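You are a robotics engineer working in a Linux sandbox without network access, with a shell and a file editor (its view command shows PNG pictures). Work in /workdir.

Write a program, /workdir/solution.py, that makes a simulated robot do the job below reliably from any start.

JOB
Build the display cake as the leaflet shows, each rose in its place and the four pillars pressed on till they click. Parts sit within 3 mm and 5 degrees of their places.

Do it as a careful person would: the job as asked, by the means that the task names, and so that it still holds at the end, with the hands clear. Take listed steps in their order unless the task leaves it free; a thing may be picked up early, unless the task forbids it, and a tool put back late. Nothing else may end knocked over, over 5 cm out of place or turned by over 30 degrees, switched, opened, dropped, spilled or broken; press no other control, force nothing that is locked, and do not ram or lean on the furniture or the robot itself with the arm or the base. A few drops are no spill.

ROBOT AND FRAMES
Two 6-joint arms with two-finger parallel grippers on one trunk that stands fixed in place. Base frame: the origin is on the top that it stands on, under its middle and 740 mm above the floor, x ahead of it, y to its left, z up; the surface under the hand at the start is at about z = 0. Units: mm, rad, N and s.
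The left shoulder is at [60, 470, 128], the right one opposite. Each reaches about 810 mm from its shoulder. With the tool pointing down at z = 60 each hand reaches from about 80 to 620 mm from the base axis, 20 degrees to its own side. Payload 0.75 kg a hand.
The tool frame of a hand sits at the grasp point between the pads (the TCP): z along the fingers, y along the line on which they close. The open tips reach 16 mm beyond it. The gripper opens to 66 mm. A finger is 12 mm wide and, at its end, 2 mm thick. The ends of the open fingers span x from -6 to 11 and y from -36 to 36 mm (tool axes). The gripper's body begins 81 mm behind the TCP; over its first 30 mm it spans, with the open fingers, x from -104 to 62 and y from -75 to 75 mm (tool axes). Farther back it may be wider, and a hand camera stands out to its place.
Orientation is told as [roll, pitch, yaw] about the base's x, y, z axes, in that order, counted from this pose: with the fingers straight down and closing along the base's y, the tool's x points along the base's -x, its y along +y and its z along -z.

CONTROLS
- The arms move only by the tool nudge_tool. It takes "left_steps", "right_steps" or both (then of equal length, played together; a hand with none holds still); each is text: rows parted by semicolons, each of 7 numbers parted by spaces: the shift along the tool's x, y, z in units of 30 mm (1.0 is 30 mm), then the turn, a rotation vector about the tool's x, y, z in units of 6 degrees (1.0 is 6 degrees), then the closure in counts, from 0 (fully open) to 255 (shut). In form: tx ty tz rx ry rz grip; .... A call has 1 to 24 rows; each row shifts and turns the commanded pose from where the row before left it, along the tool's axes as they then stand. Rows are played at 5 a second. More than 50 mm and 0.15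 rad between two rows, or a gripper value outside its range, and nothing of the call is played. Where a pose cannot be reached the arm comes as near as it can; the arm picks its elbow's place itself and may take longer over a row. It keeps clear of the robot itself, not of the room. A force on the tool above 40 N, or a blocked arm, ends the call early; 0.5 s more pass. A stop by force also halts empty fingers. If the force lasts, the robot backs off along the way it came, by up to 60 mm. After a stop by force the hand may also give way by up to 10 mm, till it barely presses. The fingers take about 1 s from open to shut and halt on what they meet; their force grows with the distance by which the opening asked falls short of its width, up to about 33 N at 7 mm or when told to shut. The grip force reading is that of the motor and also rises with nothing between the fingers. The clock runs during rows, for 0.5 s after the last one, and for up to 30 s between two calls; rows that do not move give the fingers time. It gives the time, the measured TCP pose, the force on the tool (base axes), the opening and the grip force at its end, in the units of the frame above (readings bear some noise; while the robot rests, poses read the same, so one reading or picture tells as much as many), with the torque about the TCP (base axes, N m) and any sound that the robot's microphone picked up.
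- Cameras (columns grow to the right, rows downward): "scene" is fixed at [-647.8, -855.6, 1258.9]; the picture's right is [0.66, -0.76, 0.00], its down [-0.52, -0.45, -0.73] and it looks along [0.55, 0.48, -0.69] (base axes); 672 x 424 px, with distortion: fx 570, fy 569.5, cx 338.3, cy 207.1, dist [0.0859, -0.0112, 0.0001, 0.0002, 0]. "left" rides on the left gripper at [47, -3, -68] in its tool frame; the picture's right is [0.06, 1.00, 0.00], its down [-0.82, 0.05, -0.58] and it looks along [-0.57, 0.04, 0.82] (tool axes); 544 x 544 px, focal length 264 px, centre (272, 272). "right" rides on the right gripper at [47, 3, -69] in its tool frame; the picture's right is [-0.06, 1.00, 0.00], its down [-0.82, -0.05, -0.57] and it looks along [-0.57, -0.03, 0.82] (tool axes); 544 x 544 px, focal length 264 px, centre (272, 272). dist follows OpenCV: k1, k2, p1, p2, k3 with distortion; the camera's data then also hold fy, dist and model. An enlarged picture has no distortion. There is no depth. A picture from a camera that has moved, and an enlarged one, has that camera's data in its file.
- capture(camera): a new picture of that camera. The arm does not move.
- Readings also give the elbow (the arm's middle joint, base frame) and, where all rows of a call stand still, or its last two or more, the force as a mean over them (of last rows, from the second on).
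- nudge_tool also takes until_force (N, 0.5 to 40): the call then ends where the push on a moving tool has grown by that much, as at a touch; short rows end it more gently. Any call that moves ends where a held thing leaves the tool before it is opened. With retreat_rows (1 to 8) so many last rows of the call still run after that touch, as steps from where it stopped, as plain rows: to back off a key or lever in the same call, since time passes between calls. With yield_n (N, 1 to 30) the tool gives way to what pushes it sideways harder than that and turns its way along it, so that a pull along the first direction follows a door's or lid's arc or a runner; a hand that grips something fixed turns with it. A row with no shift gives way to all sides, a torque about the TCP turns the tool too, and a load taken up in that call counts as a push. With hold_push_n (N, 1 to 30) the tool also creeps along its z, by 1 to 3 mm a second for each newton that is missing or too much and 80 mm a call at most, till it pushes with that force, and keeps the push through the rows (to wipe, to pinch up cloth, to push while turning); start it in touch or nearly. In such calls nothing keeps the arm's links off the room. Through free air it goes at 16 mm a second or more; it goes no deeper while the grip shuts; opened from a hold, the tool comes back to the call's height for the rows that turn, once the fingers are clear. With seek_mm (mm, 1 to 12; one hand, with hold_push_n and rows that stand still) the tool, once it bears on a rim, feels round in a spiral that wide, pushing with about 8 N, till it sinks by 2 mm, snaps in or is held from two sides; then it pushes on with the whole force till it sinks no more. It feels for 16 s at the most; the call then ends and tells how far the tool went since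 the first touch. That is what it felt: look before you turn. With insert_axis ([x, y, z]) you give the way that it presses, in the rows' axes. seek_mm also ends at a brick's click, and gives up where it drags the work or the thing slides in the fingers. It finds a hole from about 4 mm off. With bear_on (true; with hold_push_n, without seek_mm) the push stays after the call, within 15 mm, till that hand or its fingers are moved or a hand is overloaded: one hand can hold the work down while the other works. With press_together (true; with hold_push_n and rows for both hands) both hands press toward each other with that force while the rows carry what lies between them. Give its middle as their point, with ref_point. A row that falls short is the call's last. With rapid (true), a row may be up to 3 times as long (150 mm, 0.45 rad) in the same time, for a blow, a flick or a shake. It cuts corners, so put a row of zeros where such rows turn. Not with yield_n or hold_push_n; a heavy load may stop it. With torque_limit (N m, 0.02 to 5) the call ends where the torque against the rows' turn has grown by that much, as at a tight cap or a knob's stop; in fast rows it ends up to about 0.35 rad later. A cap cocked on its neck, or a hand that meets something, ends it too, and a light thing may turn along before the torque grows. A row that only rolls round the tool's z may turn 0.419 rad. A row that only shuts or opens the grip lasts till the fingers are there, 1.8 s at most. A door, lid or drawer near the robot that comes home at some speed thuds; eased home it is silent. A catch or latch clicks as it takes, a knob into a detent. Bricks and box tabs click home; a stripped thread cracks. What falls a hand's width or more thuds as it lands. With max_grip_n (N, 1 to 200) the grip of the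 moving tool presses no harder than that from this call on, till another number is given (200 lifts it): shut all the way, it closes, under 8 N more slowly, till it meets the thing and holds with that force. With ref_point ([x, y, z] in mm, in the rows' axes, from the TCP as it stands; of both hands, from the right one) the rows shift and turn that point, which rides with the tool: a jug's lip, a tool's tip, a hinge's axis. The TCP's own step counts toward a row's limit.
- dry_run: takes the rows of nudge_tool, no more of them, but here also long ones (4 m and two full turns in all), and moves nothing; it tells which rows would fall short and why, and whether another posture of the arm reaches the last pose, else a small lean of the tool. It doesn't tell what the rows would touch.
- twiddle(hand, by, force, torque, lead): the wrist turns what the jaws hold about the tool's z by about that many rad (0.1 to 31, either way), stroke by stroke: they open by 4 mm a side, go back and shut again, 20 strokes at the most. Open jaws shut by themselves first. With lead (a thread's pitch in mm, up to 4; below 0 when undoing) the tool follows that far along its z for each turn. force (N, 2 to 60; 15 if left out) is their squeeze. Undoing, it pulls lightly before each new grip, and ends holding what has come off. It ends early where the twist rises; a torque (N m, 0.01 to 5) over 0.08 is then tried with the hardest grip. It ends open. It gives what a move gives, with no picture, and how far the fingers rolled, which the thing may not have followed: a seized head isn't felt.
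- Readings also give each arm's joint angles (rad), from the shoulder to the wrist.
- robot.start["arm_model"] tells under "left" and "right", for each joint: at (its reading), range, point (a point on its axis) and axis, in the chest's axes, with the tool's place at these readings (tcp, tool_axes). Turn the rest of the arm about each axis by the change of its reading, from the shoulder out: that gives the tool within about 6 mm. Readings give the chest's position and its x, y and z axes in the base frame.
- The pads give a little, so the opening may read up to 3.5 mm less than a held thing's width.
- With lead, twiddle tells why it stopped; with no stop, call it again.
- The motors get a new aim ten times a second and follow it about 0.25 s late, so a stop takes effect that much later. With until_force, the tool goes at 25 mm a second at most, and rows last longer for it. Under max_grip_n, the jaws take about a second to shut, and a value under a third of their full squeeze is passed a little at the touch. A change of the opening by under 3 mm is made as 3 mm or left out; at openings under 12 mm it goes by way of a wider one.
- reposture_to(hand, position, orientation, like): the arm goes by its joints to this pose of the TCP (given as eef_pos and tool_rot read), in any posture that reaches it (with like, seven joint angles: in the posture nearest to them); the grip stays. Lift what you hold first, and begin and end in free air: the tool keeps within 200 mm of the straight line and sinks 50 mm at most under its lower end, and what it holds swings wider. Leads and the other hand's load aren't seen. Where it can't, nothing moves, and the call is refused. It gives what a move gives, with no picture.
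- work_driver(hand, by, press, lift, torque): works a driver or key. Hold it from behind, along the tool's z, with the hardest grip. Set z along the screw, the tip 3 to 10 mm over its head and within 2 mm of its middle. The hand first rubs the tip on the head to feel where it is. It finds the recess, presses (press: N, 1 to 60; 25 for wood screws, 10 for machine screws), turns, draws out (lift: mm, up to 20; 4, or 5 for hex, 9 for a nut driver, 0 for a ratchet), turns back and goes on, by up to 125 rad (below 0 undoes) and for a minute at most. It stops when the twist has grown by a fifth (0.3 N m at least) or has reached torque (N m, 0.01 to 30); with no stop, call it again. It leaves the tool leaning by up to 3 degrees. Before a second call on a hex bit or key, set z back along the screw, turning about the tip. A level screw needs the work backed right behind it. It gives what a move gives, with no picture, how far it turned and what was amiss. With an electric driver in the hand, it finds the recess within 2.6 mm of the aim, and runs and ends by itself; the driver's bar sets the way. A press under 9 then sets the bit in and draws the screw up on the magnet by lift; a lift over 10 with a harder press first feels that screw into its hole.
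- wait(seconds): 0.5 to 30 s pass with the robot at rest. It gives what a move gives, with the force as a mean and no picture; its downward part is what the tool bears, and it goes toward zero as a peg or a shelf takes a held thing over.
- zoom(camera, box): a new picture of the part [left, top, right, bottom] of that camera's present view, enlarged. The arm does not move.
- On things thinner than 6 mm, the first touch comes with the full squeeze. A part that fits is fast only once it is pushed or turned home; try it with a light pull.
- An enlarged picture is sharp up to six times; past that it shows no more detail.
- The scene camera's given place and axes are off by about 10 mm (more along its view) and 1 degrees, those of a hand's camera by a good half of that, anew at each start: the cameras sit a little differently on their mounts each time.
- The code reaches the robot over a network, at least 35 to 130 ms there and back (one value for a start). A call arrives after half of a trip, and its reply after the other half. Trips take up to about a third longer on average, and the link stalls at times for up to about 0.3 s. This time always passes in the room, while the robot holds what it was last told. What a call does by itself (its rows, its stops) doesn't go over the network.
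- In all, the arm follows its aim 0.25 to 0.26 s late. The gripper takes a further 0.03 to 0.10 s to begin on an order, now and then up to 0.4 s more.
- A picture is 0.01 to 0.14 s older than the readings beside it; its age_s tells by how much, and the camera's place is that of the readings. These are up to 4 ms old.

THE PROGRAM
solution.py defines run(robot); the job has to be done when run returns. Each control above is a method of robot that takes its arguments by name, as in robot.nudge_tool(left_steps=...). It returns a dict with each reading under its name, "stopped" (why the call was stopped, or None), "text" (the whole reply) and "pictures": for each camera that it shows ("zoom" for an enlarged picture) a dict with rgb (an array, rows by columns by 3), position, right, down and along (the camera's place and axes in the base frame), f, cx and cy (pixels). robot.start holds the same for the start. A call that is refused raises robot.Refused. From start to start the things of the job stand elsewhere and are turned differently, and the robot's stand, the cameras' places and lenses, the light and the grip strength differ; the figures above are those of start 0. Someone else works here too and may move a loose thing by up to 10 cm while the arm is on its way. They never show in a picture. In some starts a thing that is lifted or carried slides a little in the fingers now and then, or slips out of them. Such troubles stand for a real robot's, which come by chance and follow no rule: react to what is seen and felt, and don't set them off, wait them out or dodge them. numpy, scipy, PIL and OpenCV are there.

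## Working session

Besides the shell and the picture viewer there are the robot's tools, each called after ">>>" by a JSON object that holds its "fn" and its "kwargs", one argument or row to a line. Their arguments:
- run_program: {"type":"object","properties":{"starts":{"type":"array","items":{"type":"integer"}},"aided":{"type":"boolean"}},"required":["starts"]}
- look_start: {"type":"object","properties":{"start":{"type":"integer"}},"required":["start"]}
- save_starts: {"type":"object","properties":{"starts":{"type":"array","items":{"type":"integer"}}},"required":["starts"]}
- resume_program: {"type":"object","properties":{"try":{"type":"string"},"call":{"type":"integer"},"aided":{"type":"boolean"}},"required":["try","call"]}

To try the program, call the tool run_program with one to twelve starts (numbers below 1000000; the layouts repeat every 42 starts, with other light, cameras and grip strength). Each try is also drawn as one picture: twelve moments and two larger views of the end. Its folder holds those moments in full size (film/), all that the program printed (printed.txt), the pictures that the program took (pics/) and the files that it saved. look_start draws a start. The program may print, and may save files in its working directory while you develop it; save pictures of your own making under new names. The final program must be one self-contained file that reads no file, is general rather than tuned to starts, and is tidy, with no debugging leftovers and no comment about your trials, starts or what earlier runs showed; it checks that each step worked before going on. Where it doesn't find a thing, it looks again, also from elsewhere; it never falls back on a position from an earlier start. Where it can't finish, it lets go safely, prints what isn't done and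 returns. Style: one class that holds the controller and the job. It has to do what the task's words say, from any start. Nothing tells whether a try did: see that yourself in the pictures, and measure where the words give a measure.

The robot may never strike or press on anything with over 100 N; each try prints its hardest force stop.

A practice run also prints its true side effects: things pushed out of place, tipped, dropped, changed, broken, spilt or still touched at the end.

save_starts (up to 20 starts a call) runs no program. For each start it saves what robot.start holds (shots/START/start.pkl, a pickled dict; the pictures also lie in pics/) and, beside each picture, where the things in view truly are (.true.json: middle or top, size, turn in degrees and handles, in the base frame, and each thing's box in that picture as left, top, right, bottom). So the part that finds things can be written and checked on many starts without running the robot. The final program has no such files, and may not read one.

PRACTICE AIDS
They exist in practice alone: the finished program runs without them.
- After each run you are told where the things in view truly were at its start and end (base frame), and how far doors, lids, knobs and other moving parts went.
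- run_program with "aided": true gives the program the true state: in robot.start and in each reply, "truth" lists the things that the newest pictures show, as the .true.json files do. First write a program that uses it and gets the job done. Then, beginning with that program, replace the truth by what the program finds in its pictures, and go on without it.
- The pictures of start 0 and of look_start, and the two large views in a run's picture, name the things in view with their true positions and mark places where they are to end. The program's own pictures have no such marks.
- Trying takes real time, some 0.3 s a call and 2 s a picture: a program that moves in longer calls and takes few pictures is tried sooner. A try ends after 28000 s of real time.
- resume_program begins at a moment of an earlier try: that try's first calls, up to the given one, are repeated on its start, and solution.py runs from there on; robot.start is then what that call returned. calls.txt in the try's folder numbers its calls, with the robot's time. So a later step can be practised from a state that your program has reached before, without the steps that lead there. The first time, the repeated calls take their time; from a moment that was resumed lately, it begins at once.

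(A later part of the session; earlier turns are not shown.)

```bash
cd /workdir; cat src/e_motion.py
```

```text
# ---------------------------------------------------------------- controller


class CakeBuilder:
    """Drives the two arms and builds the cake."""

    def __init__(self, robot):
        self.robot = robot
        self.random = np.random.default_rng(0)
        self.errors = {hand: np.zeros(17) for hand in HANDS}
        self.joints, self.opening, self.force, self.clicks = {}, {}, {}, 0
        self.note(robot.start)
        self.command = dict(self.joints)
        self.trim = {hand: np.zeros(6) for hand in HANDS}
        self.closure = dict.fromkeys(HANDS, 0)
        self.held = dict.fromkeys(HANDS)
        self.mount = {hand: inverse(arm_links(hand, self.joints[hand])[2])
                      @ camera_pose(robot.start["pictures"][hand]) for hand in HANDS}
        self.balance = {hand: np.ones(3, np.float32) for hand in HANDS}
        self.table = np.array([(-100.0, -560.0), (600.0, 560.0)])
        self.things = [thing("trunk", np.eye(4), TRUNK), thing("arm bases", np.eye(4), ARM_BASES)]
        self.cake, self.built, self.last_point = None, [], np.array([300.0, 0.0, 0.0])
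        self.claim, self.barred = dict.fromkeys(HANDS), {hand: [] for hand in HANDS}
        self.lens = {hand: robot.start["pictures"][hand] for hand in HANDS}

    # --- the arms as read and as they truly stand

    def note(self, reply):
        for hand in HANDS:
            tool = shift(*reply[hand + "_eef_pos"])
            tool[:3, :3] = Rotation.from_euler("xyz", reply[hand + "_tool_rot"]).as_matrix()
            self.joints[hand] = arm_joints(hand, tool @ DOWN)
            self.opening[hand] = reply[hand + "_opening"]
            self.force[hand] = np.array(reply[hand + "_contact_force"], float)
        self.reply, self.is_moving = reply, True
        self.clicks += any(sound in reply["text"] for sound in ("snap", "click"))

    def base_error(self, hand):
        shoulder = shift(*SHOULDER[hand])
        return shoulder @ twist(np.r_[self.errors[hand][6:11], 0]) @ inverse(shoulder)

    def links(self, hand, joints=None):
        """True poses of upper arm, forearm and tool at these joint readings."""
        joints = self.joints[hand] if joints is None else joints
        base = self.base_error(hand)
        return [base @ link for link in arm_links(hand, joints + self.errors[hand][:6])]

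    def tool(self, hand, joints=None):
        return self.links(hand, joints)[2]

    def eye(self, hand):
        """The camera's true pose in the tool frame."""
        return self.mount[hand] @ twist(self.errors[hand][11:])

    def joints_for(self, hand, tool):
        """Joint readings at which the tool truly has these pose(s)."""
        joints = arm_joints(hand, inverse(self.base_error(hand)) @ tool) - self.errors[hand][:6]
        joints[..., (3, 5)] = (joints[..., (3, 5)] + np.pi) % (2 * np.pi) - np.pi
        return joints

    # --- collisions

    def balls(self, hand, joints, opening=None):
        """Centres (..., n, 3) and radii of balls that fill an arm: load, fingers, hand, links.

        With an opening given, the hand is taken to be empty.
        """
        upper, fore, tool = self.links(hand, joints)
        fingers = finger_balls(opening or self.opening[hand])
        groups = [(tool, fingers), (tool, HAND_BALLS), (fore, FORE_BALLS), (upper, UPPER_BALLS)]
        if self.held[hand] and not opening:
            groups.insert(0, (tool @ self.held[hand].pose, shape_balls(self.held[hand].shape)))
        return (np.concatenate([carry(pose, b[:, :3]) for pose, b in groups], -2),
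                np.concatenate([b[:, 3] + 4 * (b[:, 3] > 12) for _, b in groups]))

    def thing_gaps(self, centres, radii, skip=()):
        """For each piece of each thing, how far each set of balls (n, balls, 3) is from it."""
        gaps = []
        for item in self.things:
            if among(item, skip):
                continue
            local = carry(inverse(item.pose), centres)
            low = np.min([p.middle - p.half for p in item.shape], 0) - FAR
            high = np.max([p.middle + p.half for p in item.shape], 0) + FAR
            rows, columns = np.nonzero(np.all((local > low - radii[:, None]) & (local < high + radii[:, None]), -1))
            for solid in item.shape if len(rows) else ():
                gap = np.full(len(centres), FAR)
                np.minimum.at(gap, rows, depth_outside(solid, local[rows, columns]) - radii[columns])
                gaps.append(gap)
        return gaps

    def other_balls(self, hand):
        """Balls that fill the other arm, also in the postures that it is about to take."""
        other = OTHER[hand]
        joints = np.vstack([self.joints[other]] + (self.claim[other] or []))
        centres, radii = self.balls(other, joints)
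        return centres.reshape(-1, 3), np.tile(radii, len(joints))

    def gaps(self, hand, joints, opening=None, skip=()):
        """Distances (obstacles, n) from the arm at joints (n, 6) to the table and all else.

        With an opening given, a grip is being planned: the load and the other arm are left out.
        """
        centres, radii = self.balls(hand, joints, opening)
        walls = np.minimum(self.table[1, :2] - centres[..., :2], centres[..., Y:Z] - self.table[0, Y]).min(-1)
        gaps = [(centres[..., Z] - radii).min(1), (walls - radii).min(1) - 5]
        gaps += self.thing_gaps(centres, radii, skip)
        links = len(FORE_BALLS) + len(UPPER_BALLS)
        own = length(centres[:, :-links - 3, None] - centres[:, None, -links:])
        gaps.append((own - radii[:-links - 3, None] - radii[-links:]).min((1, 2)) + 8)
        if not opening:
            others, sizes = self.other_balls(hand)
            room = cdist(centres.reshape(-1, 3), others) - sizes
            gaps.append((room.min(1).reshape(len(joints), -1) - radii).min(1) - 5)
        gaps = np.array(gaps)
        gaps[1, np.any((joints < JOINT_LOW) | (joints > JOINT_HIGH), 1)] = -1
        return gaps

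    def strain(self, hand, tools, least=1.0, **options):
        """How awkward each tool pose is; infinite where it is out of reach or collides."""
        joints = self.joints_for(hand, tools).reshape(-1, 6)
        room = np.minimum(joints - JOINT_LOW, JOINT_HIGH - joints)
        cost, inside = np.full(len(joints), np.inf), room.min(1) > 0.015
        if inside.any():
            gaps = self.gaps(hand, joints[inside], **options)
            awkward = (np.sum(np.maximum(1 - gaps / 16, 0) ** 2, 0) * 2
                       + np.sum(np.maximum(1 - room[inside] / 0.25, 0) ** 2, 1)
                       + 0.1 * joints[inside, 3] ** 2 + 0.03 * joints[inside, 5] ** 2)
            cost[inside] = np.where(gaps.min(0) >= least, awkward, np.inf)
        return cost.reshape(tools.shape[:-2])

    # --- motion

    def rows(self, hand, path):
        poses = arm_links(hand, np.vstack([self.command[hand], path]))[2]
        steps = untwist(inverse(poses[:-1]) @ poses[1:]) / np.repeat([30, 6 * DEG], 3)
        return {hand + "_steps": "; ".join(" ".join(f"{v:.5f}" for v in step) + f" {self.closure[hand]}"
                                           for step in steps)}

    def joint_line(self, hand, first, last, step):
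        """Joint angles from first to last, with the tool moving about step (mm) between them."""
        probes = self.tool(hand, np.linspace(first, last, 9))
        moves = untwist(inverse(probes[:-1]) @ probes[1:])
        way = 8 * max(length(moves[:, :3]).max(), 260 * length(moves[:, 3:]).max())
        count = int(max(way, 220 * abs(last - first).max()) / step) + 1
        return np.linspace(first, last, count + 1)[1:]

    def play(self, hand, path, **options):
        """Plays commanded joint angles; tells whether the arm got through them."""
        for start in range(0, len(path), 24):
            rows = path[start:start + 24]
            self.note(self.robot.nudge_tool(**self.rows(hand, rows), **options))
            self.command[hand] = rows[-1]
            if self.reply["stopped"] or "out of reach" in self.reply["text"]:
                self.command[hand], self.trim[hand] = self.joints[hand], np.zeros(6)
                return False
        return True

    def permits(self, hand, tools):
        """Whether the robot's own guard lets the tool come to the last of these poses by way of the others."""
        goals = self.joints_for(hand, tools)
        path = np.vstack([np.linspace(self.command[hand], goals[0], 9)[1:], goals[1:]])
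        return "last pose" not in self.robot.dry_run(**self.rows(hand, path))["text"]

    def drive(self, hand, joints, step=30):
        """Moves the joints in a straight line to these readings."""
        return self.play(hand, self.joint_line(hand, self.command[hand], joints + self.trim[hand], step))

    def steer(self, hand, tool, step=12):
        """One short, straight move to a tool pose, allowing for the joints' friction."""
        now, goal = self.tool(hand), self.joints_for(hand, tool)
        count = int(apart(now, tool, 200) / step) + 1
        lead = self.trim[hand] + JOINT_FRICTION * np.tanh((goal - self.joints[hand]) / 0.002)
        done = self.play(hand, self.joints_for(hand, between(now, tool, count)) + lead)
        if done:
            self.trim[hand] = self.trim[hand] + 0.7 * np.clip(goal - self.joints[hand], -0.02, 0.02)
        return done

    def settle(self, hand, tool, within):
        """Steers to a tool pose until the fingers, or the foot of what they hold, are within that many mm.

        Height counts less than the way across. Tells whether nothing stopped the arm.
        """
        tip = self.held[hand].pose if self.held[hand] else np.eye(4)
        for _ in range(10):
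            now, goal = self.tool(hand) @ tip, tool @ tip
            if length(np.r_[(now - goal)[:3, 3] * (1, 1, 0.35), 25 * untwist(inverse(now) @ goal)[3:]]) < within:
                break
            if not self.steer(hand, tool):
                return False
        return True

    def route(self, hand, goal):
        """Joint angles of the corners of a free way to the goal, or None."""
        start = self.joints[hand]
        ends = np.array([start, goal])
        tools = self.tool(hand, ends)
        at_ends = self.gaps(hand, ends) - 1
        raised = self.joints_for(hand, shift(z=[[30], [70], [130], [200]]) @ tools).reshape(-1, 6)
        raised = np.clip(raised, JOINT_LOW + 0.02, JOINT_HIGH - 0.02)
        for count in (0, 40, 200):
            scattered = start + (goal - start) * self.random.random((count, 1))
            scattered += self.random.normal((0, -0.3, 0, 0, 0, 0), (0.4, 0.35, 0.4, 0.4, 0.4, 0.4), (count, 6))
            nodes = np.vstack([raised, scattered])
            nodes = np.vstack([ends, nodes[self.gaps(hand, nodes).min(0) > 12]])
            costs = cdist(nodes * JOINT_WEIGHT, nodes * JOINT_WEIGHT) + 0.15
            free = set()
            for _ in range(60):
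                before, chain = dijkstra(costs, indices=0, return_predecessors=True)[1], [1]
                while chain[0] > 0:
                    chain.insert(0, before[chain[0]])
                if chain[0] < 0:
                    break
                for a, b in set(zip(chain, chain[1:])) - free:
                    line = self.joint_line(hand, nodes[a], nodes[b], 12)
                    away = cdist(self.tool(hand, line)[:, :3, 3], tools[:, :3, 3])
                    gaps = self.gaps(hand, line)
                    if (np.any(gaps.min(0) < np.minimum((at_ends.min(0) + 0.2 * away).min(1), 22))
                            or np.any(gaps[0] < np.minimum((at_ends[0] + 0.5 * away).min(1), 90))):
                        costs[a, b] = costs[b, a] = 0
                        break
                    free.add((a, b))
                else:
                    return nodes[chain[1:]]
        return None

    def travel(self, hand, tool):
        """Takes the tool to a pose by a free way; tells whether it got there."""
        corners = self.route(hand, self.joints_for(hand, tool))
        if corners is None:
            return False
        return all(self.drive(hand, joints, 20 if self.held[hand] else 32) for joints in corners)

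    def grip(self, hand, opening, force=200):
        self.closure[hand] = int(np.clip(255 * (1 - opening / FULL_OPENING), 0, 255))
        self.play(hand, np.array([self.command[hand]] * 2), max_grip_n=force)

    def rest(self, seconds):
        self.note(self.robot.wait(seconds=seconds))
        self.is_moving = False

    def park(self, hand):
        """Draws a hand back over its own side of the table, well above everything."""
        swing, reach, height = grid([20, 0, 35], [260, 220, 300], [330, 380])
        swing = SIDE[hand] * swing * DEG
        tools = shift(*SHOULDER[hand][:2], height) @ turn(Z, swing) @ shift(x=reach) @ DOWN
        if length(tools[:, :3, 3] - self.tool(hand)[:3, 3]).min() < 25:
            return True
        order = np.argsort(self.strain(hand, tools, 15))
        return any(self.travel(hand, tool) for tool in tools[order[:3]])

    # --- pictures

    def look(self, hand, point=None, width=None):
        """A view from a hand's camera: all of it, or enlarged to width (mm) round a point."""
        if self.is_moving:
            self.rest(0.7)
        lens, pose = self.lens[hand], self.tool(hand) @ self.eye(hand)
        size = len(lens["rgb"])
        pixel, half = (0, 0), size // 2
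        if point is not None:
            camera = Record(pose=pose, f=lens["f"], centre=np.array([lens["cx"], lens["cy"]]))
            pixel, depth = project(camera, point)
            half = int(np.clip(width / 2 * camera.f / depth, 46, half))
        u, v = (int(p) for p in np.clip(pixel, half, size - half))
        picture = self.robot.zoom(camera=hand, box=[u - half, v - half, u + half, v + half])["pictures"]["zoom"]
        return Record(hand=hand, joints=dict(self.joints), openings=dict(self.opening), pose=pose, f=picture["f"],
                      centre=np.array([picture["cx"], picture["cy"]]), rgb=picture["rgb"] * self.balance[hand])

    def mask(self, view, point=None, skip=()):
        """The view with a mark on what the arms and the known things hide of a point, or else on all that they cover."""
        hidden = np.zeros(view.rgb.shape[:2], np.uint8)
        eye, bodies = view.pose[:3, 3], []
        for hand in HANDS:
            centres, radii = self.balls(hand, view.joints[hand])
            pixels, depths = project(view, centres)
            seen = (depths > 1.2 * radii + 4) & (radii > 12) & (abs(pixels).max(1) < 2e4)
            if point is not None:
                seen &= length(centres - eye) - radii < length(point - eye) + 5
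            sizes = radii * view.f * length(centres - eye) / depths ** 2
            for pixel, size in zip(pixels[seen], sizes[seen]):
                cv2.circle(hidden, tuple(int(p) for p in pixel), int(size), 1, -1)
            tool, held = self.tool(hand, view.joints[hand]), self.held[hand]
            bodies.append((finger_shape(view.openings[hand] - 1), tool))
            if held and not among(held, skip):
                bodies.append((held.shape, tool @ held.pose))
        for item in self.things:
            if among(item, skip):
                continue
            shape = item.shape
            if point is not None:
                way = carry(inverse(item.pose), [point, point + unit(eye - point)])
                shape = [p for p in shape if np.diff(depth_outside(p, way))[0] < 0]
            bodies += [(shape, item.pose)] if shape else []
        for shape, pose in bodies:
            hidden[draw(view, shape, pose)[0] >= 0] = 1
        return Record(**{**vars(view), "hidden": cv2.dilate(hidden, np.ones((5, 5), np.uint8)) > 0})

    def aims(self, hand, point, distance, elevation, azimuth, roll, pitch):
        """Tool poses from which the camera sees a point (angles in degrees)."""
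        return (shift(*point) @ turn(Z, azimuth * DEG) @ turn(Y, (elevation - 90) * DEG) @ shift(z=distance) @ DOWN
                @ turn(Z, (90 + roll) * DEG) @ turn(X, pitch * DEG) @ inverse(self.eye(hand)))

    # --- calibration

    def calibrate(self, hand, sightings):
        """Looks at the cake from many postures and learns the arm's errors from that."""
        low, high = (190, 30, -180, -70, -8), (380, 88, 180, 70, 14)
        drawn = self.random.uniform(low, high, (1500, 5)).T
        tools = self.aims(hand, self.cake.pose[:3, 3] + (0, 0, 70), *drawn)
        tools = tools[self.strain(hand, tools, 25) < 1.2]
        postures, chosen = self.joints_for(hand, tools), [self.joints[hand]]
        for _ in range(CALIBRATION_VIEWS):
            chosen.append(postures[cdist(postures * POSTURE_WEIGHT, np.array(chosen) * POSTURE_WEIGHT).min(1).argmax()])
        tools = list(self.tool(hand, np.array(chosen[1:])))
        while tools:
            away = length((self.joints_for(hand, np.array(tools)) - self.joints[hand]) * JOINT_WEIGHT)
            if self.travel(hand, tools.pop(away.argmin())):
                known = sum(s.hand == hand for s in sightings) > 2
                self.sight_cake(self.look(hand, self.cake.pose[:3, 3] + (0, 0, 60), 280 if known else 350), sightings)
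        return sum(s.hand == hand for s in sightings) >= 5

    def sight_cake(self, view, sightings):
        """Measures the cake in a view and brings arms and cake into line with all such views."""
        view = self.mask(view, skip=self.things)
        pose = measure_cake(view, self.cake and self.cake.pose)
        if pose is None:
            return
        if not any(s.hand == view.hand for s in sightings):
            self.balance[view.hand] = white_balance(view, pose)
        if not self.cake:
            self.cake = thing("bottom tier", standing(pose))
        sightings.append(Record(hand=view.hand, joints=view.joints[view.hand], cake=inverse(view.pose) @ pose))
        start, top = self.cake.pose, shift(z=PLATE_TOP)

        def residuals(x):
            self.errors = dict(zip(HANDS, x[:34].reshape(2, 17) * ERROR_SPREAD))
            self.cake.pose = start @ shift(x[34], x[35]) @ turn(Z, x[36] / 100)
            gaps = [x[:34]]
            for hand in {s.hand for s in sightings}:
                joints, cakes = map(np.array, zip(*[(s.joints, s.cake) for s in sightings if s.hand == hand]))
                off = untwist(inverse(self.cake.pose @ top) @ self.tool(hand, joints) @ self.eye(hand) @ cakes @ top)
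                off = (off / (0.25, 0.25, 0.3, 0.002, 0.002, 0.0015)).ravel()
                gaps.append(off / (1 + off ** 2 / 9) ** 0.25)
            return np.concatenate(gaps)

        guess = np.r_[np.ravel([self.errors[hand] / ERROR_SPREAD for hand in HANDS]), 0, 0, 0]
        residuals(least_squares(residuals, guess, max_nfev=12).x)
```

```bash
cd /workdir; cat src/f_survey.py src/h_job.py dev/hooks.py
```

```text
    # --- getting to know the table

    def prepare(self):
        """Finds the cake and calibrates both arms on it, keeping high above the unknown table."""
        self.things += [thing("unknown", np.eye(4), [box("none", (-100, 700), (-700, 700), (0, 125))]),
                        thing("unknown", shift(x=395) @ turn(Y, LEAFLET_LEAN),
                              [box("none", (0, 200), (-700, 700), (0, 310))])]
        sightings = []
        for hand in HANDS:
            self.grip(hand, FULL_OPENING)
            self.park(hand)
        for hand in HANDS:
            for x, y in ((310, 0), (240, 80), (380, -80), (240, -80), (380, 80)):
                tools = self.aims(hand, (x, y, 60), *grid([330, 380], [55, 70], SIDE[hand] * np.r_[30:80:15], [0], [5]))
                if self.travel(hand, tools[self.strain(hand, tools, 25).argmin()]):
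                    self.sight_cake(self.look(hand), sightings)
                if any(s.hand == hand for s in sightings):
                    break
            if not (self.cake and self.calibrate(hand, sightings) and self.park(hand)):
                return False
        self.things.append(self.cake)
        self.built.append(self.cake)
        return True

    def known(self, *kinds):
        return [item for item in self.things if item.kind in kinds]

    def forget(self, items):
        self.things = [item for item in self.things if not among(item, items)]

    def on_table(self, points):
        low = np.maximum(self.table[0] + 15, (-20, -np.inf))
        return np.all((points[..., :2] > low) & (points[..., :2] < self.table[1] - 15), -1)

    def take_viewpoint(self, hand, point, distance, elevation, azimuth=(-180, 180), pitch=(0, 10), across=None,
                       clear=20, skip=()):
        """Moves a hand to where its camera has a free sight, clear mm wide, of a point.

        The ranges are in mm and degrees; across is an azimuth to look square to, as far as can be.
        """
        low, high = np.transpose([distance, elevation, azimuth, (-40, 40), pitch])
        drawn = self.random.uniform(low, high, (900, 5)).T
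        tools = self.aims(hand, point, *drawn)
        costs = self.strain(hand, tools, 10) + 0.3 * length((self.joints_for(hand, tools) - self.joints[hand])
                                                            * JOINT_WEIGHT)
        if across is not None:
            costs += 1.5 * np.cos((drawn[2] - across) * DEG) ** 2
        good = np.argsort(costs)[:min(np.isfinite(costs).sum(), 150)]
        if not len(good):
            return False
        costs = costs[good] + 3 * self.blocked(hand, tools[good], point, clear, skip)
        return any(self.travel(hand, tool) for tool in tools[good[np.argsort(costs)[:3]]])

    def blocked(self, hand, tools, point, clear, skip):
        """How far (0 to 1 and more) things and the other arm reach into the sight of a point."""
        eyes = (tools @ self.eye(hand))[:, :3, 3]
        share = np.linspace(0.08, 0.9, 20)
        line, radii = point + share[:, None] * (eyes - point)[:, None], clear * (1 - share)
        others, sizes = self.other_balls(hand)
        arm = (cdist(line.reshape(-1, 3), others[sizes > 0]) - sizes[sizes > 0]).min(1).reshape(len(eyes), -1)
        gaps = self.thing_gaps(line, radii, [*skip, *self.known("unknown")]) + [(arm - radii).min(1)]
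        return np.sum(np.maximum(-np.array(gaps), 0), 0) / clear

    def overview(self, hand, x, y):
        """A wide view of the table round a point, or None."""
        if self.take_viewpoint(hand, np.array([x, y, 20.0]), (310, 380), (60, 88), pitch=(8, 18), clear=80):
            return self.look(hand)
        return None

    def loose(self, *kinds):
        return [item for item in self.known(*kinds or LOOSE) if not among(item, self.built)]

    def missing(self, kind):
        return LOOSE[kind].count - len(self.known(kind)) - sum(bool(h) and h.kind == kind for h in self.held.values())

    def collect(self, views):
        """Adds to the known things all the missing ones that these views show."""
        for kind in filter(self.missing, LOOSE):
            masked = [self.mask(view, skip=self.known("unknown")) for view in views]
            found = [fit for i, view in enumerate(masked)
                     for fit in spot(view, masked[:i] + masked[i + 1:], kind, 0, self.on_table)]
            for fit in sorted(found, key=lambda fit: -fit.score):
                middle = middle_of(SHAPES[kind], fit.pose)
                if self.missing(kind) and all(length(middle - middle_of(item.shape, item.pose)) > 18
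                                              for item in self.loose()):
                    self.things.append(thing(kind, fit.pose))

    def review(self, views):
        """Brings the loose things up to date with views: someone may have moved them."""
        for item in self.loose():
            middle = middle_of(item.shape, item.pose)
            masked = [self.mask(view, middle, [item]) for view in views
                      if abs(project(view, middle)[0] / len(view.rgb) - 0.5).max() < 0.5]
            masked = [view for view in masked if shows(view, item.shape, item.pose)]
            if masked:
                fit = judge(masked, item.kind, item.pose, ON_SURFACE)
                item.pose = fit.pose
                if fit.score < 0.5:
                    self.forget([item])
        self.collect(views)

    def survey(self):
        """Finds the table's edges, the leaflet and the loose things."""
        views = []
        for hand in HANDS:
            for x, y in ((140, 140), (190, 340), (400, 400), (450, 190)):
                views.append(self.overview(hand, x, -SIDE[hand] * y))
            self.park(hand)
        views = [self.mask(view, skip=self.known("unknown")) for view in views if view]
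        self.table = table_limits(views)
        leaflet = spot_leaflet(views, self.cake.pose[X, 3], self.table[1, X] - 60)
        if leaflet is None:
            return False
        self.things.append(thing("leaflet", leaflet))
        self.collect(views)
        self.forget(self.known("unknown"))
        return True

    def read_leaflet(self):
        """The order of the small roses, or None."""
        leaflet = self.known("leaflet")[0]
        panel = carry(leaflet.pose, [(0, -105, 55)])[0]
        hand = "left" if panel[Y] > 0 else "right"
        facing = heading(leaflet.pose) / DEG
        for _ in range(5):
            if self.take_viewpoint(hand, panel, (220, 330), (25, 55), (facing - 35, facing + 35), clear=50,
                                   skip=[leaflet]):
                order = read_rose_order(self.look(hand, panel, 200), leaflet.pose)
                if order:
                    return order
        return None


    # --- the job

    def add(self, kind, place):
        """Puts a part of a kind in its place (in the cake's frame); tells whether it sits there."""
        item = None
        for _ in range(8):
            seat = self.cake.pose @ place
            item = item or self.locate(kind, seat)
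            move = item and self.plan(item, seat)
            is_held, item = move and self.pick(item, move), None
            if not is_held:
                continue
            hands = None
            if move.is_final:
                hands = self.fit_part(move.hand, inverse(self.cake.pose) @ move.target)
            else:
                self.put_down(move.hand, move.target)
            if not hands:
                self.give_up(move.hand)
                continue
            item = self.let_go(move.hand)
            item.pose, quality = self.measure_over_cake(hands, item, item.pose)
            if kind == "pillar" or (quality > 0.45 and self.sits(item.pose, place, kind)):
                self.built.append(item)
                return True
            if quality <= 0.45:
                self.forget([item])
                item, self.last_point = None, seat[:3, 3]
        return False

    def over(self, height):
        """A place over the part that was fitted last, at a height of the cake."""
        return shift(*(inverse(self.cake.pose) @ self.built[-1].pose)[:2, 3], height)

    def steps(self, order):
        """The leaflet's steps: which part goes where, in the cake's frame."""
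        yield "red rose", shift(z=PLATE_TOP - STEM)
        for kind, socket in zip(order, SOCKETS):
            yield kind, shift(*socket, TIER_TOP + 0.75 - STEM)
        for peg in sorted(PEGS, key=lambda peg: -length(carry(self.cake.pose, [(*peg, 0)])[0] - SHOULDER["right"])):
            yield "pillar", shift(*peg, PLATE_TOP)
        yield "upper plate", shift(z=PLATE_TOP + PILLAR_HEIGHT - PIN)
        yield "top tier", self.over(PLATE_TOP + PILLAR_HEIGHT + UPPER_PLATE)
        yield "topper", self.over(PLATE_TOP + PILLAR_HEIGHT + UPPER_PLATE + TOP_TIER - PLUG)


# ======================= development hooks
import pickle, time, traceback, os
np.set_printoptions(precision=2,suppress=True,linewidth=220)
def brief(pose):
    z=pose[:3,Z]; return '%s tilt %.1f az %.0f head %.1f'%(np.round(pose[:3,3],1),np.arccos(np.clip(z[2],-1,1))/DEG,np.arctan2(z[1],z[0])/DEG,heading(pose)/DEG)
def tw(p): return np.round(untwist(p)*[1,1,1,57.3,57.3,57.3],1)
def traced(name,show=lambda s,r,*a,**k:r,pre=None):
    def f(s,*a,**k):
        if pre: s.log('>',name,pre(s,*a,**k))
        t=time.process_time(); r=getattr(CakeBuilder,name)(s,*a,**k); t=time.process_time()-t
        s.log(name,show(s,r,*a,**k),'(%.0fs cpu)'%t if t>5 else ''); return r
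    return f
class Dev(CakeBuilder):
    def __init__(s,robot,load=None):
        s.lf=open('log.txt','w'); s.nv=0; s.ncall=-1; os.makedirs('views',exist_ok=True); s.trace=[]
        if load:
            state,start=pickle.load(open(load,'rb')); s.claim=dict.fromkeys(HANDS); s.lens={h:start['pictures'][h] for h in HANDS}
            s.built=[state['cake']]; s.clicks=0; vars(s).update(state); s.robot=robot; s.ncall-=1; s.note(robot.start)
            for t in s.things+[h for h in s.held.values() if h]:
                if t.kind in SHAPES: t.shape=SHAPES[t.kind]
        else: super().__init__(robot)
        s.t0=time.time()
    def log(s,*a):
        print('[%d %.0f v%d]'%(s.ncall,s.reply['clock'],s.nv),*a,file=s.lf); s.lf.flush()
    def note(s,reply):
        super().note(reply); s.ncall+=1
        if hasattr(s,'command'): s.trace.append((s.ncall,dict(s.command),dict(s.joints),{k:v for k,v in reply.items() if k!='pictures'}))
        lines=[l for l in reply['text'].split('\n') if not l.startswith(('left_','right_','chest','clock')) and 'joints allow' not in l]
        if 'passed its limit' in reply['text'] and s.ncall>0 and not globals().get('TOUGH'): s.log(lines); raise RuntimeError('force stop')
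        if reply.get('stopped') or any(w in reply['text'] for w in ('out of reach','sound','click','thud','heard')): s.log('NOTE',reply.get('stopped'),lines)
    def look(s,hand,point=None,width=None):
        v=super().look(hand,point,width); s.ncall+=1; v.id=s.nv; s.nv+=1
        d=dict(vars(v)); d['rgb']=np.round(v.rgb/s.balance[hand]).astype(np.uint8); d['balance']=s.balance[hand]; d['state']=s.state()
        pickle.dump(d,open('views/%03d.pkl'%v.id,'wb')); return v
    def state(s):
        d={k:v for k,v in vars(s).items() if k not in('robot','lf','reply','trace')}
        d['lens']={h:{**l,'rgb':np.zeros((len(l['rgb']),0))} for h,l in s.lens.items()}; return d
    def save(s,name): pickle.dump((s.state(),{'pictures':s.state()['lens']}),open(name+'.pkl','wb')); s.log('SAVED',name)
    def sight_cake(s,view,sightings):
        n=len(sightings); super().sight_cake(view,sightings); s.sightings=sightings
        if len(sightings)==n: s.log('cake not seen',view.hand)
        else: sightings[-1].id=view.id
    def travel(s,hand,tool):
        ok=super().travel(hand,tool)
        if not ok: s.log('travel failed',hand,tool[:3,3])
        return ok
    def report_cal(s):
        top=shift(z=PLATE_TOP)
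        for h in HANDS:
            r=np.array([untwist(inverse(s.cake.pose@top)@s.tool(h,x.joints)@s.eye(h)@x.cake@top) for x in s.sightings if x.hand==h])
            e=s.errors[h]; s.log(h,len(r),'rms',np.sqrt((r**2).mean(0))*[1,1,1,1e3,1e3,1e3],'off',e[:6]/DEG,'cam',e[11:14],e[14:]/DEG)
        s.log('cake',brief(s.cake.pose))
    def report_things(s):
        for t in s.known(*LOOSE,'leaflet'): s.log('  ',t.kind,np.round(middle_of(t.shape,t.pose)),brief(t.pose))
    def prepare(s):
        r=super().prepare(); s.log('prepare',r); s.report_cal(); s.save('cal'); return r
    def survey(s):
        r=super().survey(); s.log('survey',r,s.table.ravel()); s.report_things(); s.save('survey'); return r
    def add(s,kind,place):
        n=len(s.built); s.save('step%d'%n); s.log('=====',kind); s.place=place; r=super().add(kind,place); s.log('add',kind,r); return r
    def review(s,views):
        before=s.loose(); super().review(views)
        for t in before:
            if not among(t,s.things): s.log('  lost',t.kind,brief(t.pose))
        for t in s.loose():
            if not among(t,before): s.log('  found',t.kind,brief(t.pose))
    read_leaflet=traced('read_leaflet')
    inspect=traced('inspect',lambda s,r,i:r and brief(r.pose))
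    plan=traced('plan',lambda s,r,*a:r and (r.hand,r.is_final,float(round(r.cost,2)),'grip',brief(r.grip),'target',brief(r.target)))
    pick=traced('pick',lambda s,r,i,m:(r,s.opening[m.hand],s.reply[m.hand+'_gripper_force']))
    watch=traced('watch')
    lower=traced('lower',lambda s,r,h,seat,*a:(float(round(r,1)),tw(inverse(seat)@s.tool(h)@s.held[h].pose),s.force[h]))
    def press(s,hand):
        s.pressing=True; r=super().press(hand); s.pressing=False; s.log('press',r); return r
    def play(s,hand,path,**o):
        r=super().play(hand,path,**o)
        if getattr(s,'pressing',0):
            off=inverse(s.cake.pose@s.place)@s.tool(hand)@s.held[hand].pose
            s.log('   pressing',np.round(off[:3,3],1),'lean',np.round(off[:2,Z]/DEG,1),s.force[hand],np.round((s.command[hand]-s.joints[hand])*1e3),s.opening[hand])
        return r
    def permits(s,hand,tools):
        r=super().permits(hand,tools); s.ncall+=1
        if not r: s.log('not permitted',hand,brief(tools[-1]))
        return r
    fit_part=traced('fit_part'); put_down=traced('put_down',pre=lambda s,h,p:brief(p)); insert=traced('insert')
    def give_up(s,hand):
        if s.held[hand]:
            s.log('GIVE UP',hand,s.opening[hand]); s.nfail=getattr(s,'nfail',0)+1
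            if s.nfail>globals().get('PATIENCE',2): raise RuntimeError('too many')
        super().give_up(hand)
    def handiest_turn(s,hand,place):
        r=super().handiest_turn(hand,place)
        if r is None or not np.allclose(r,place): s.log('turn changed',None if r is None else round(heading(inverse(place)@r)/DEG))
        return r
    def measure_in_hand(s,hand):
        p=s.held[hand].pose; s.quality=0; r=super().measure_in_hand(hand); s.log('in hand %.2f'%s.quality,'moved',tw(inverse(p)@s.held[hand].pose),'open',s.opening[hand]); return r
    def measure_over_cake(s,hands,item,pose):
        cake=s.cake.pose; r=super().measure_over_cake(hands,item,pose); off=inverse(s.cake.pose@s.place)@r[0]
        s.log('over cake q=%.2f'%r[1],'at',np.round(off[:3,3],1),'lean',np.round(off[:2,Z]/DEG,1),'head %.1f'%(heading(off)/DEG),'surprise',tw(inverse(pose)@r[0]),'cake moved',tw(inverse(cake)@s.cake.pose)[[0,1,5]]); return r
def run(robot):
    c=Dev(robot,globals().get('LOAD'))
    try: experiment(c)
    except Exception: c.log(traceback.format_exc()); print(traceback.format_exc()[-600:])
    c.log('real time',time.time()-c.t0,'cpu',time.process_time()); pickle.dump(c.trace,open('trace.pkl','wb')); c.save('end')
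```

```bash
cd /workdir; cat src/g_handling.py
```

```text
    # --- finding a part

    def near_hand(self, point):
        return "left" if point[Y] > -40 else "right"

    def inspect(self, item):
        """Looks closely at a loose thing from two sides and finds it afresh; None if it isn't there."""
        point = middle_of(item.shape, item.pose)
        hand, views = self.near_hand(point), []
        self.park(OTHER[hand])
        for elevation in ((65, 85), (40, 58)):
            if self.take_viewpoint(hand, point, (200, 250), elevation, clear=30, skip=[item]):
                views.append(self.look(hand, point, 200 + span_of(item.shape) / 2))
        self.forget([item])
        self.review(views)
        ways = [(length(middle_of(other.shape, other.pose) - point), other) for other in self.loose(item.kind)]
        return min(ways + [(30, None)], key=lambda way: way[0])[1]

    def search(self, point):
        """Looks over the table, first round a point, until no thing is missing."""
        places = [(x, y) for x in (140, 300, 480) for y in (-440, -220, 0, 220, 420)]
        for x, y in [point[:2]] + sorted(places, key=lambda place: length(place - point[:2])):
            if not any(self.missing(kind) for kind in LOOSE):
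                break
            hand = self.near_hand((x, y))
            self.park(OTHER[hand])
            view = self.overview(hand, x, y)
            if view:
                self.review([view])

    def locate(self, kind, seat):
        """The loose part of a kind that is easiest to bring to a seat, freshly measured, or None."""
        self.search(self.last_point)
        items = self.loose(kind)
        if len(items) > 1:
            moves = [self.best_move(item, item.pose, seat, True) for item in items]
            items = [items[np.argmin([move.cost if move else np.inf for move in moves])]]
        if not items:
            return None
        self.last_point = items[0].pose[:3, 3]
        item = self.inspect(items[0])
        self.search(self.last_point)
        return item if among(item, self.things) else None

    # --- choosing a grip

    def grip_costs(self, hand, tools, width, lift, skip=()):
        """How awkward it is to grip a part with the tool at these poses, and to lift it from there."""
        options = dict(opening=min(width + 2 * FINGER_ROOM, FULL_OPENING), skip=skip)
        costs = self.strain(hand, tools, **options)
        free = np.isfinite(costs)
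        if free.any():
            costs[free] += 0.5 * self.strain(hand, shift(z=lift) @ tools[free], **options)
            for barred in self.barred[hand]:
                costs[free] += 1 / (1e-3 + (apart(barred, tools[free], 50) / 20) ** 4)
        return costs

    def best_move(self, item, source, target, is_final):
        """The best hand and grip to take a part from one pose to another, or None."""
        handling, moves = HANDLING[item.kind], []
        ways = [way for way in handling.grips if way.is_final or not is_final]
        tools, width = np.array([way.tools for way in ways]), ways[0].width
        for hand in HANDS:
            taking = self.grip_costs(hand, source @ tools, width, LIFT, [item])
            usable = np.isfinite(taking.min(1))
            if not usable.any():
                continue
            putting = self.grip_costs(hand, target @ tools[usable], width, handling.depth + HOVER, [item])
            for way, take, put in zip(itertools.compress(ways, usable), taking[usable], putting):
                grip = way.tools[take.argmin()]
                moves.append(Record(hand=hand, width=width, grip=grip, is_final=is_final,
                                    target=target @ way.tools[put.argmin()] @ inverse(grip),
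                                    cost=way.cost + take.min() + put.min()))
        return min((move for move in moves if move.cost < 50), key=lambda move: move.cost, default=None)

    def detour(self, item, seat):
        """A move to a free place on the table from which the part can be brought to its seat, or None."""
        rests = resting(item.kind, HANDLING[item.kind].rest)
        balls, moves = shape_balls(item.shape), []
        for tries in range(400):
            place = self.random.uniform((120, -420), (480, 420))
            pose = shift(*place) @ rests[self.random.integers(len(rests))]
            room = self.thing_gaps(carry(pose, balls[:, :3])[None], balls[:, 3], [item])
            if np.min([[FAR]] + room) < FAR or (place[Y] * item.pose[Y, 3] < 0 and tries < 200):
                continue
            second = self.best_move(item, pose, seat, True)
            first = second and self.best_move(item, item.pose, pose, False)
            if first:
                first.cost += second.cost
                moves.append(first)
            if len(moves) == 5:
                break
        return min(moves, key=lambda move: move.cost, default=None)

    def plan(self, item, seat):
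        """The next move for a part: straight to its seat, or first to a better pose on the table."""
        self.barred = {hand: [] for hand in HANDS}
        for _ in range(12):
            move = self.best_move(item, item.pose, seat, True) or self.detour(item, seat)
            if not move:
                break
            self.park(OTHER[move.hand])
            self.grip(move.hand, move.width + 2 * FINGER_ROOM)
            tool = item.pose @ move.grip
            if self.permits(move.hand, shift(z=[150, LIFT, -1.5]) @ tool):
                return move
            self.barred[move.hand].append(tool)
        return None

    # --- picking up and putting down

    def holds(self, hand):
        """Whether the fingers are still about as far apart as the held part is wide."""
        return -5 < self.opening[hand] - self.held[hand].width < 5

    def pick(self, item, move):
        """Picks a part up and tells whether it is in the hand."""
        hand, middle = move.hand, middle_of(item.shape, item.pose)
        above = shift(z=LIFT) @ item.pose @ move.grip
        if not (self.travel(hand, above) and self.settle(hand, above, 3)):
            return False
        view = self.mask(self.look(hand, middle, 2 * span_of(item.shape)), middle, [item])
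        fit = judge([view], item.kind, item.pose, (3, 3, 0.5, 0.01, 0.01, 0.05))
        if fit.score < 0.5:
            return False
        item.pose = fit.pose
        tool = item.pose @ move.grip
        stages = ((22, 2.5), (8, 1.5), (0, 0.8))
        if not all(self.settle(hand, shift(z=height) @ tool, within) for height, within in stages):
            self.steer(hand, above)
            return False
        self.grip(hand, 0, HANDLING[item.kind].squeeze)
        self.held[hand] = Record(kind=item.kind, shape=item.shape, width=move.width,
                                 pose=inverse(self.tool(hand)) @ item.pose)
        self.forget([item])
        if not self.holds(hand):
            self.let_go(hand)
            return False
        self.steer(hand, above)
        return True

    def measure_in_hand(self, hand):
        """Finds how the part sits in the fingers, from the hand's own camera; tells whether it is there."""
        held = self.held[hand]
        if not self.holds(hand):
            return False
        view = self.look(hand, middle_of(held.shape, self.tool(hand) @ held.pose), 2 * span_of(held.shape))
        view, tool, fits = self.mask(view, skip=[held, *self.things]), self.tool(hand), []
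        for angle in (0, 15, -15, 30, -30):
            fits.append(fit_pose([view], held.shape, tool @ turn(Y, angle * DEG) @ held.pose,
                                 (2, 2, 2, 0.1, 0.1, 0.1), (5, 3, 2, 1, 0.7)))
            if fits[-1][1] > 0.7:
                break
        pose, self.quality = max(fits, key=lambda fit: fit[1])
        if self.quality > 0.4:
            held.pose = inverse(tool) @ pose
        return self.quality > 0.4

    def let_go(self, hand):
        """Opens the fingers and lifts them clear; returns the part where it then should be."""
        held, tool = self.held[hand], self.tool(hand)
        self.held[hand] = None
        self.grip(hand, held.width + 2 * FINGER_ROOM)
        self.steer(hand, shift(z=LIFT) @ tool)
        item = thing(held.kind, tool @ held.pose)
        self.things.append(item)
        return item

    def lower(self, hand, goal, heights):
        """Lowers the held part through these heights over a pose until it bears; returns the height reached."""
        held, trim = self.held[hand], self.trim[hand]
        for height in heights:
            is_free = self.steer(hand, shift(z=height) @ goal @ inverse(held.pose))
            reached = (self.tool(hand) @ held.pose - goal)[Z, 3]
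            bears = reached - height > (1.5 if self.force[hand][Z] > 7 else 6)
            if bears or not (is_free and self.holds(hand)):
                break
        if is_free:
            self.trim[hand] = trim
        return reached

    def put_down(self, hand, pose):
        """Lays the held part on the table at a pose, if it can be brought there."""
        held = self.held[hand]
        if not (self.measure_in_hand(hand) and self.travel(hand, shift(z=LIFT) @ pose @ inverse(held.pose))):
            return
        self.measure_in_hand(hand)
        if all(self.settle(hand, shift(z=height) @ pose @ inverse(held.pose), 1.5) for height in (20, 7)):
            self.lower(hand, pose, (3, 1, 0))
            self.last_point = self.let_go(hand).pose[:3, 3]

    def give_up(self, hand):
        """Frees a hand: a part that it still holds is laid on a free place of the table."""
        for _ in range(6):
            if not (self.held[hand] and self.holds(hand)):
                break
            self.park(OTHER[hand])
            pose = self.free_place(hand)
            if pose is not None:
                self.put_down(hand, pose)
        if self.held[hand]:
            self.held[hand], self.last_point = None, self.tool(hand)[:3, 3]
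            self.grip(hand, FULL_OPENING)

    def free_place(self, hand):
        """A pose on the table, clear of all things, in which the held part can be put down; or None."""
        held = self.held[hand]
        rests = np.concatenate([resting(held.kind, tilt) for tilt in {HANDLING[held.kind].rest}])
        places = self.random.uniform((120, -420), (480, 420), (1500, 2))
        poses = (shift(*places.T) @ rests[self.random.integers(len(rests), size=len(places))]
                 @ turn(Z, self.random.uniform(0, 2 * np.pi, len(places))))
        balls = shape_balls(held.shape)
        room = np.min(self.thing_gaps(carry(poses, balls[:, :3]), balls[:, 3]), 0)
        costs = self.grip_costs(hand, poses @ inverse(held.pose), held.width, LIFT) + np.where(room < FAR, np.inf, 0)
        return poses[costs.argmin()] if np.isfinite(costs.min()) else None

    # --- fitting a part

    def register(self, views):
        """Finds the cake, with all that is on it, in views, and corrects the views' poses by it."""
        shape = merged(self.built, self.cake.pose)
        masked = [self.mask(view, self.cake.pose[:3, 3] + (0, 0, PLATE_TOP), self.built) for view in views]
        pose, _ = fit_pose(masked, shape, self.cake.pose, (2, 2, 0.01, 1e-4, 1e-4, 0.015), (3, 2, 1))
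        moved = standing(pose) @ inverse(self.cake.pose)
        for item in self.built:
            item.pose = moved @ item.pose
        for view, clear in zip(views, masked):
            seen, _ = fit_pose([clear], shape, self.cake.pose, (0.6, 0.6, 0.6, 0.003, 0.003, 0.003), (1.5, 1, 0.6))
            view.pose = self.cake.pose @ inverse(seen) @ view.pose

    def measure_over_cake(self, hands, item, pose):
        """A part's pose over the cake as the hands' cameras see it, and the fit's quality."""
        middle = middle_of(item.shape, pose)
        aim = (middle + np.r_[pose[:2, 3], PLATE_TOP]) / 2
        views = [self.look(hand, aim, 150 + middle[Z] - PLATE_TOP) for hand in hands]
        self.register(views)
        masked = [self.mask(view, middle, [item]) for view in views]
        spread = (2, 2, 2, 0.06, 0.06, 0.06)
        if item.kind == "upper plate" and pose[Z, 3] > PLATE_TOP + PILLAR_HEIGHT + 6:
            pose = turned_to_pins(masked, fit_pose(masked, item.shape[:2], pose, spread, (4, 2, 1))[0])
        return fit_pose(masked, item.shape, pose, spread, (4, 2, 1, 0.6))

    def measure_held(self, hand, hands):
        """Measures the held part over the cake; returns how far off it was thought to be (infinite: not seen)."""
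        self.rest(1.0)
        held, tool = self.held[hand], self.tool(hand)
        pose, quality = self.measure_over_cake(hands, held, tool @ held.pose)
        if quality < 0.45:
            return np.inf
        held.pose, before = inverse(tool) @ pose, held.pose
        return apart(before, held.pose, 30)

    def handiest_turn(self, hand, place):
        """Of the turns in which the held part fits a place, the one that suits the arm best; or None."""
        held, handling = self.held[hand], HANDLING[self.held[hand].kind]
        places = place @ turn(Z, np.arange(0, 360, handling.period) * DEG)
        tools = self.cake.pose @ places @ inverse(held.pose)
        costs = self.grip_costs(hand, tools, held.width, handling.depth + HOVER)
        costs[0] -= 1
        return places[costs.argmin()] if np.isfinite(costs.min()) else None

    def watch(self, hand, seat):
        """Brings the other hand's camera to where it sees the held part from the side; tells if it could."""
        held, handling = self.held[hand], HANDLING[self.held[hand].kind]
        tool = seat @ inverse(held.pose)
        self.claim[hand] = list(self.joints_for(hand, shift(z=[-10, 15, LIFT + 10]) @ tool))
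        point = seat[:3, 3] + (0, 0, handling.depth + 8)
        own = heading(tool @ self.eye(hand) @ turn(Y, -90 * DEG)) / DEG
        done = self.take_viewpoint(OTHER[hand], point, (150, 240), handling.watch, across=own, clear=25,
                                   skip=self.known("bottom tier", "upper plate", "top tier"))
        self.claim[hand] = None
        return done

    def fit_part(self, hand, place):
        """Fits the held part to a place (in the cake's frame); returns the hands that see it there, or None."""
        held, hands = self.held[hand], None
        depth = HANDLING[held.kind].depth

        def hover(height):
            return shift(z=depth + height) @ self.cake.pose @ place @ inverse(held.pose)

        if not self.measure_in_hand(hand):
            return None
        for _ in range(9):
            place = self.handiest_turn(hand, place) if self.holds(hand) else None
            if place is None:
                break
            if apart(self.tool(hand), hover(14), 120) > 40:
                hands = None
                self.park(OTHER[hand])
                self.travel(hand, hover(HOVER))
                self.measure_in_hand(hand)
                continue
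            hands = hands or ([hand, OTHER[hand]] if self.watch(hand, self.cake.pose @ place) else [hand])
            if (self.settle(hand, hover(12), 2) and self.measure_held(hand, hands) < 6
                    and self.settle(hand, hover(5), 1) and self.measure_held(hand, hands) < 2.5
                    and self.settle(hand, hover(3), 0.6) and self.insert(hand, hands, place)):
                return hands
            self.settle(hand, shift(z=hover(14)[Z, 3] - self.tool(hand)[Z, 3]) @ self.tool(hand), 3)
        return None

    def insert(self, hand, hands, place):
        """Lowers the held part into its seat, presses a pillar home, and tells whether the part sits."""
        held, clicks = self.held[hand], self.clicks
        depth = HANDLING[held.kind].depth
        reached = self.lower(hand, self.cake.pose @ place, np.r_[depth - 1.5:1:-3, 0, 0])
        if reached > depth - 4 or not self.holds(hand):
            return False
        if held.kind == "pillar":
            return self.clicks > clicks or self.press(hand)
        self.measure_held(hand, hands)
        return self.sits(self.tool(hand) @ held.pose, place, held.kind, 1.5)

    def press(self, hand):
        """Presses the held part straight down, harder and harder, until it clicks; then eases off."""
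        start, clicks = self.joints[hand] + self.trim[hand], self.clicks
        foot = self.tool(hand) @ self.held[hand].pose
        nearby = self.tool(hand, self.joints[hand] + np.eye(6) * 1e-3) @ self.held[hand].pose
        levers = (foot - nearby)[:, Z, 3] * 1e3
        for force in range(3, 28, 3):
            goal = start + force * levers / JOINT_STIFFNESS + JOINT_FRICTION * np.tanh(levers / 30)
            is_free = self.play(hand, np.linspace(self.command[hand], goal, 3)[1:])
            has_slid = (foot - self.tool(hand) @ self.held[hand].pose)[Z, 3] > 6
            if self.clicks > clicks or has_slid or not is_free:
                break
        self.drive(hand, self.joints[hand], 10)
        return self.clicks > clicks

    def sits(self, pose, place, kind, slack=1.0):
        """Whether a part at this pose is in its place."""
        off = inverse(self.cake.pose @ place) @ pose
        period = HANDLING[kind].period
        turned = abs((heading(off) / DEG + period / 2) % period - period / 2) if period > 15 else 0
        return length(off[:3, 3]) < 2.2 * slack and max(tilt_of(off), turned) < 3.5 * slack
```

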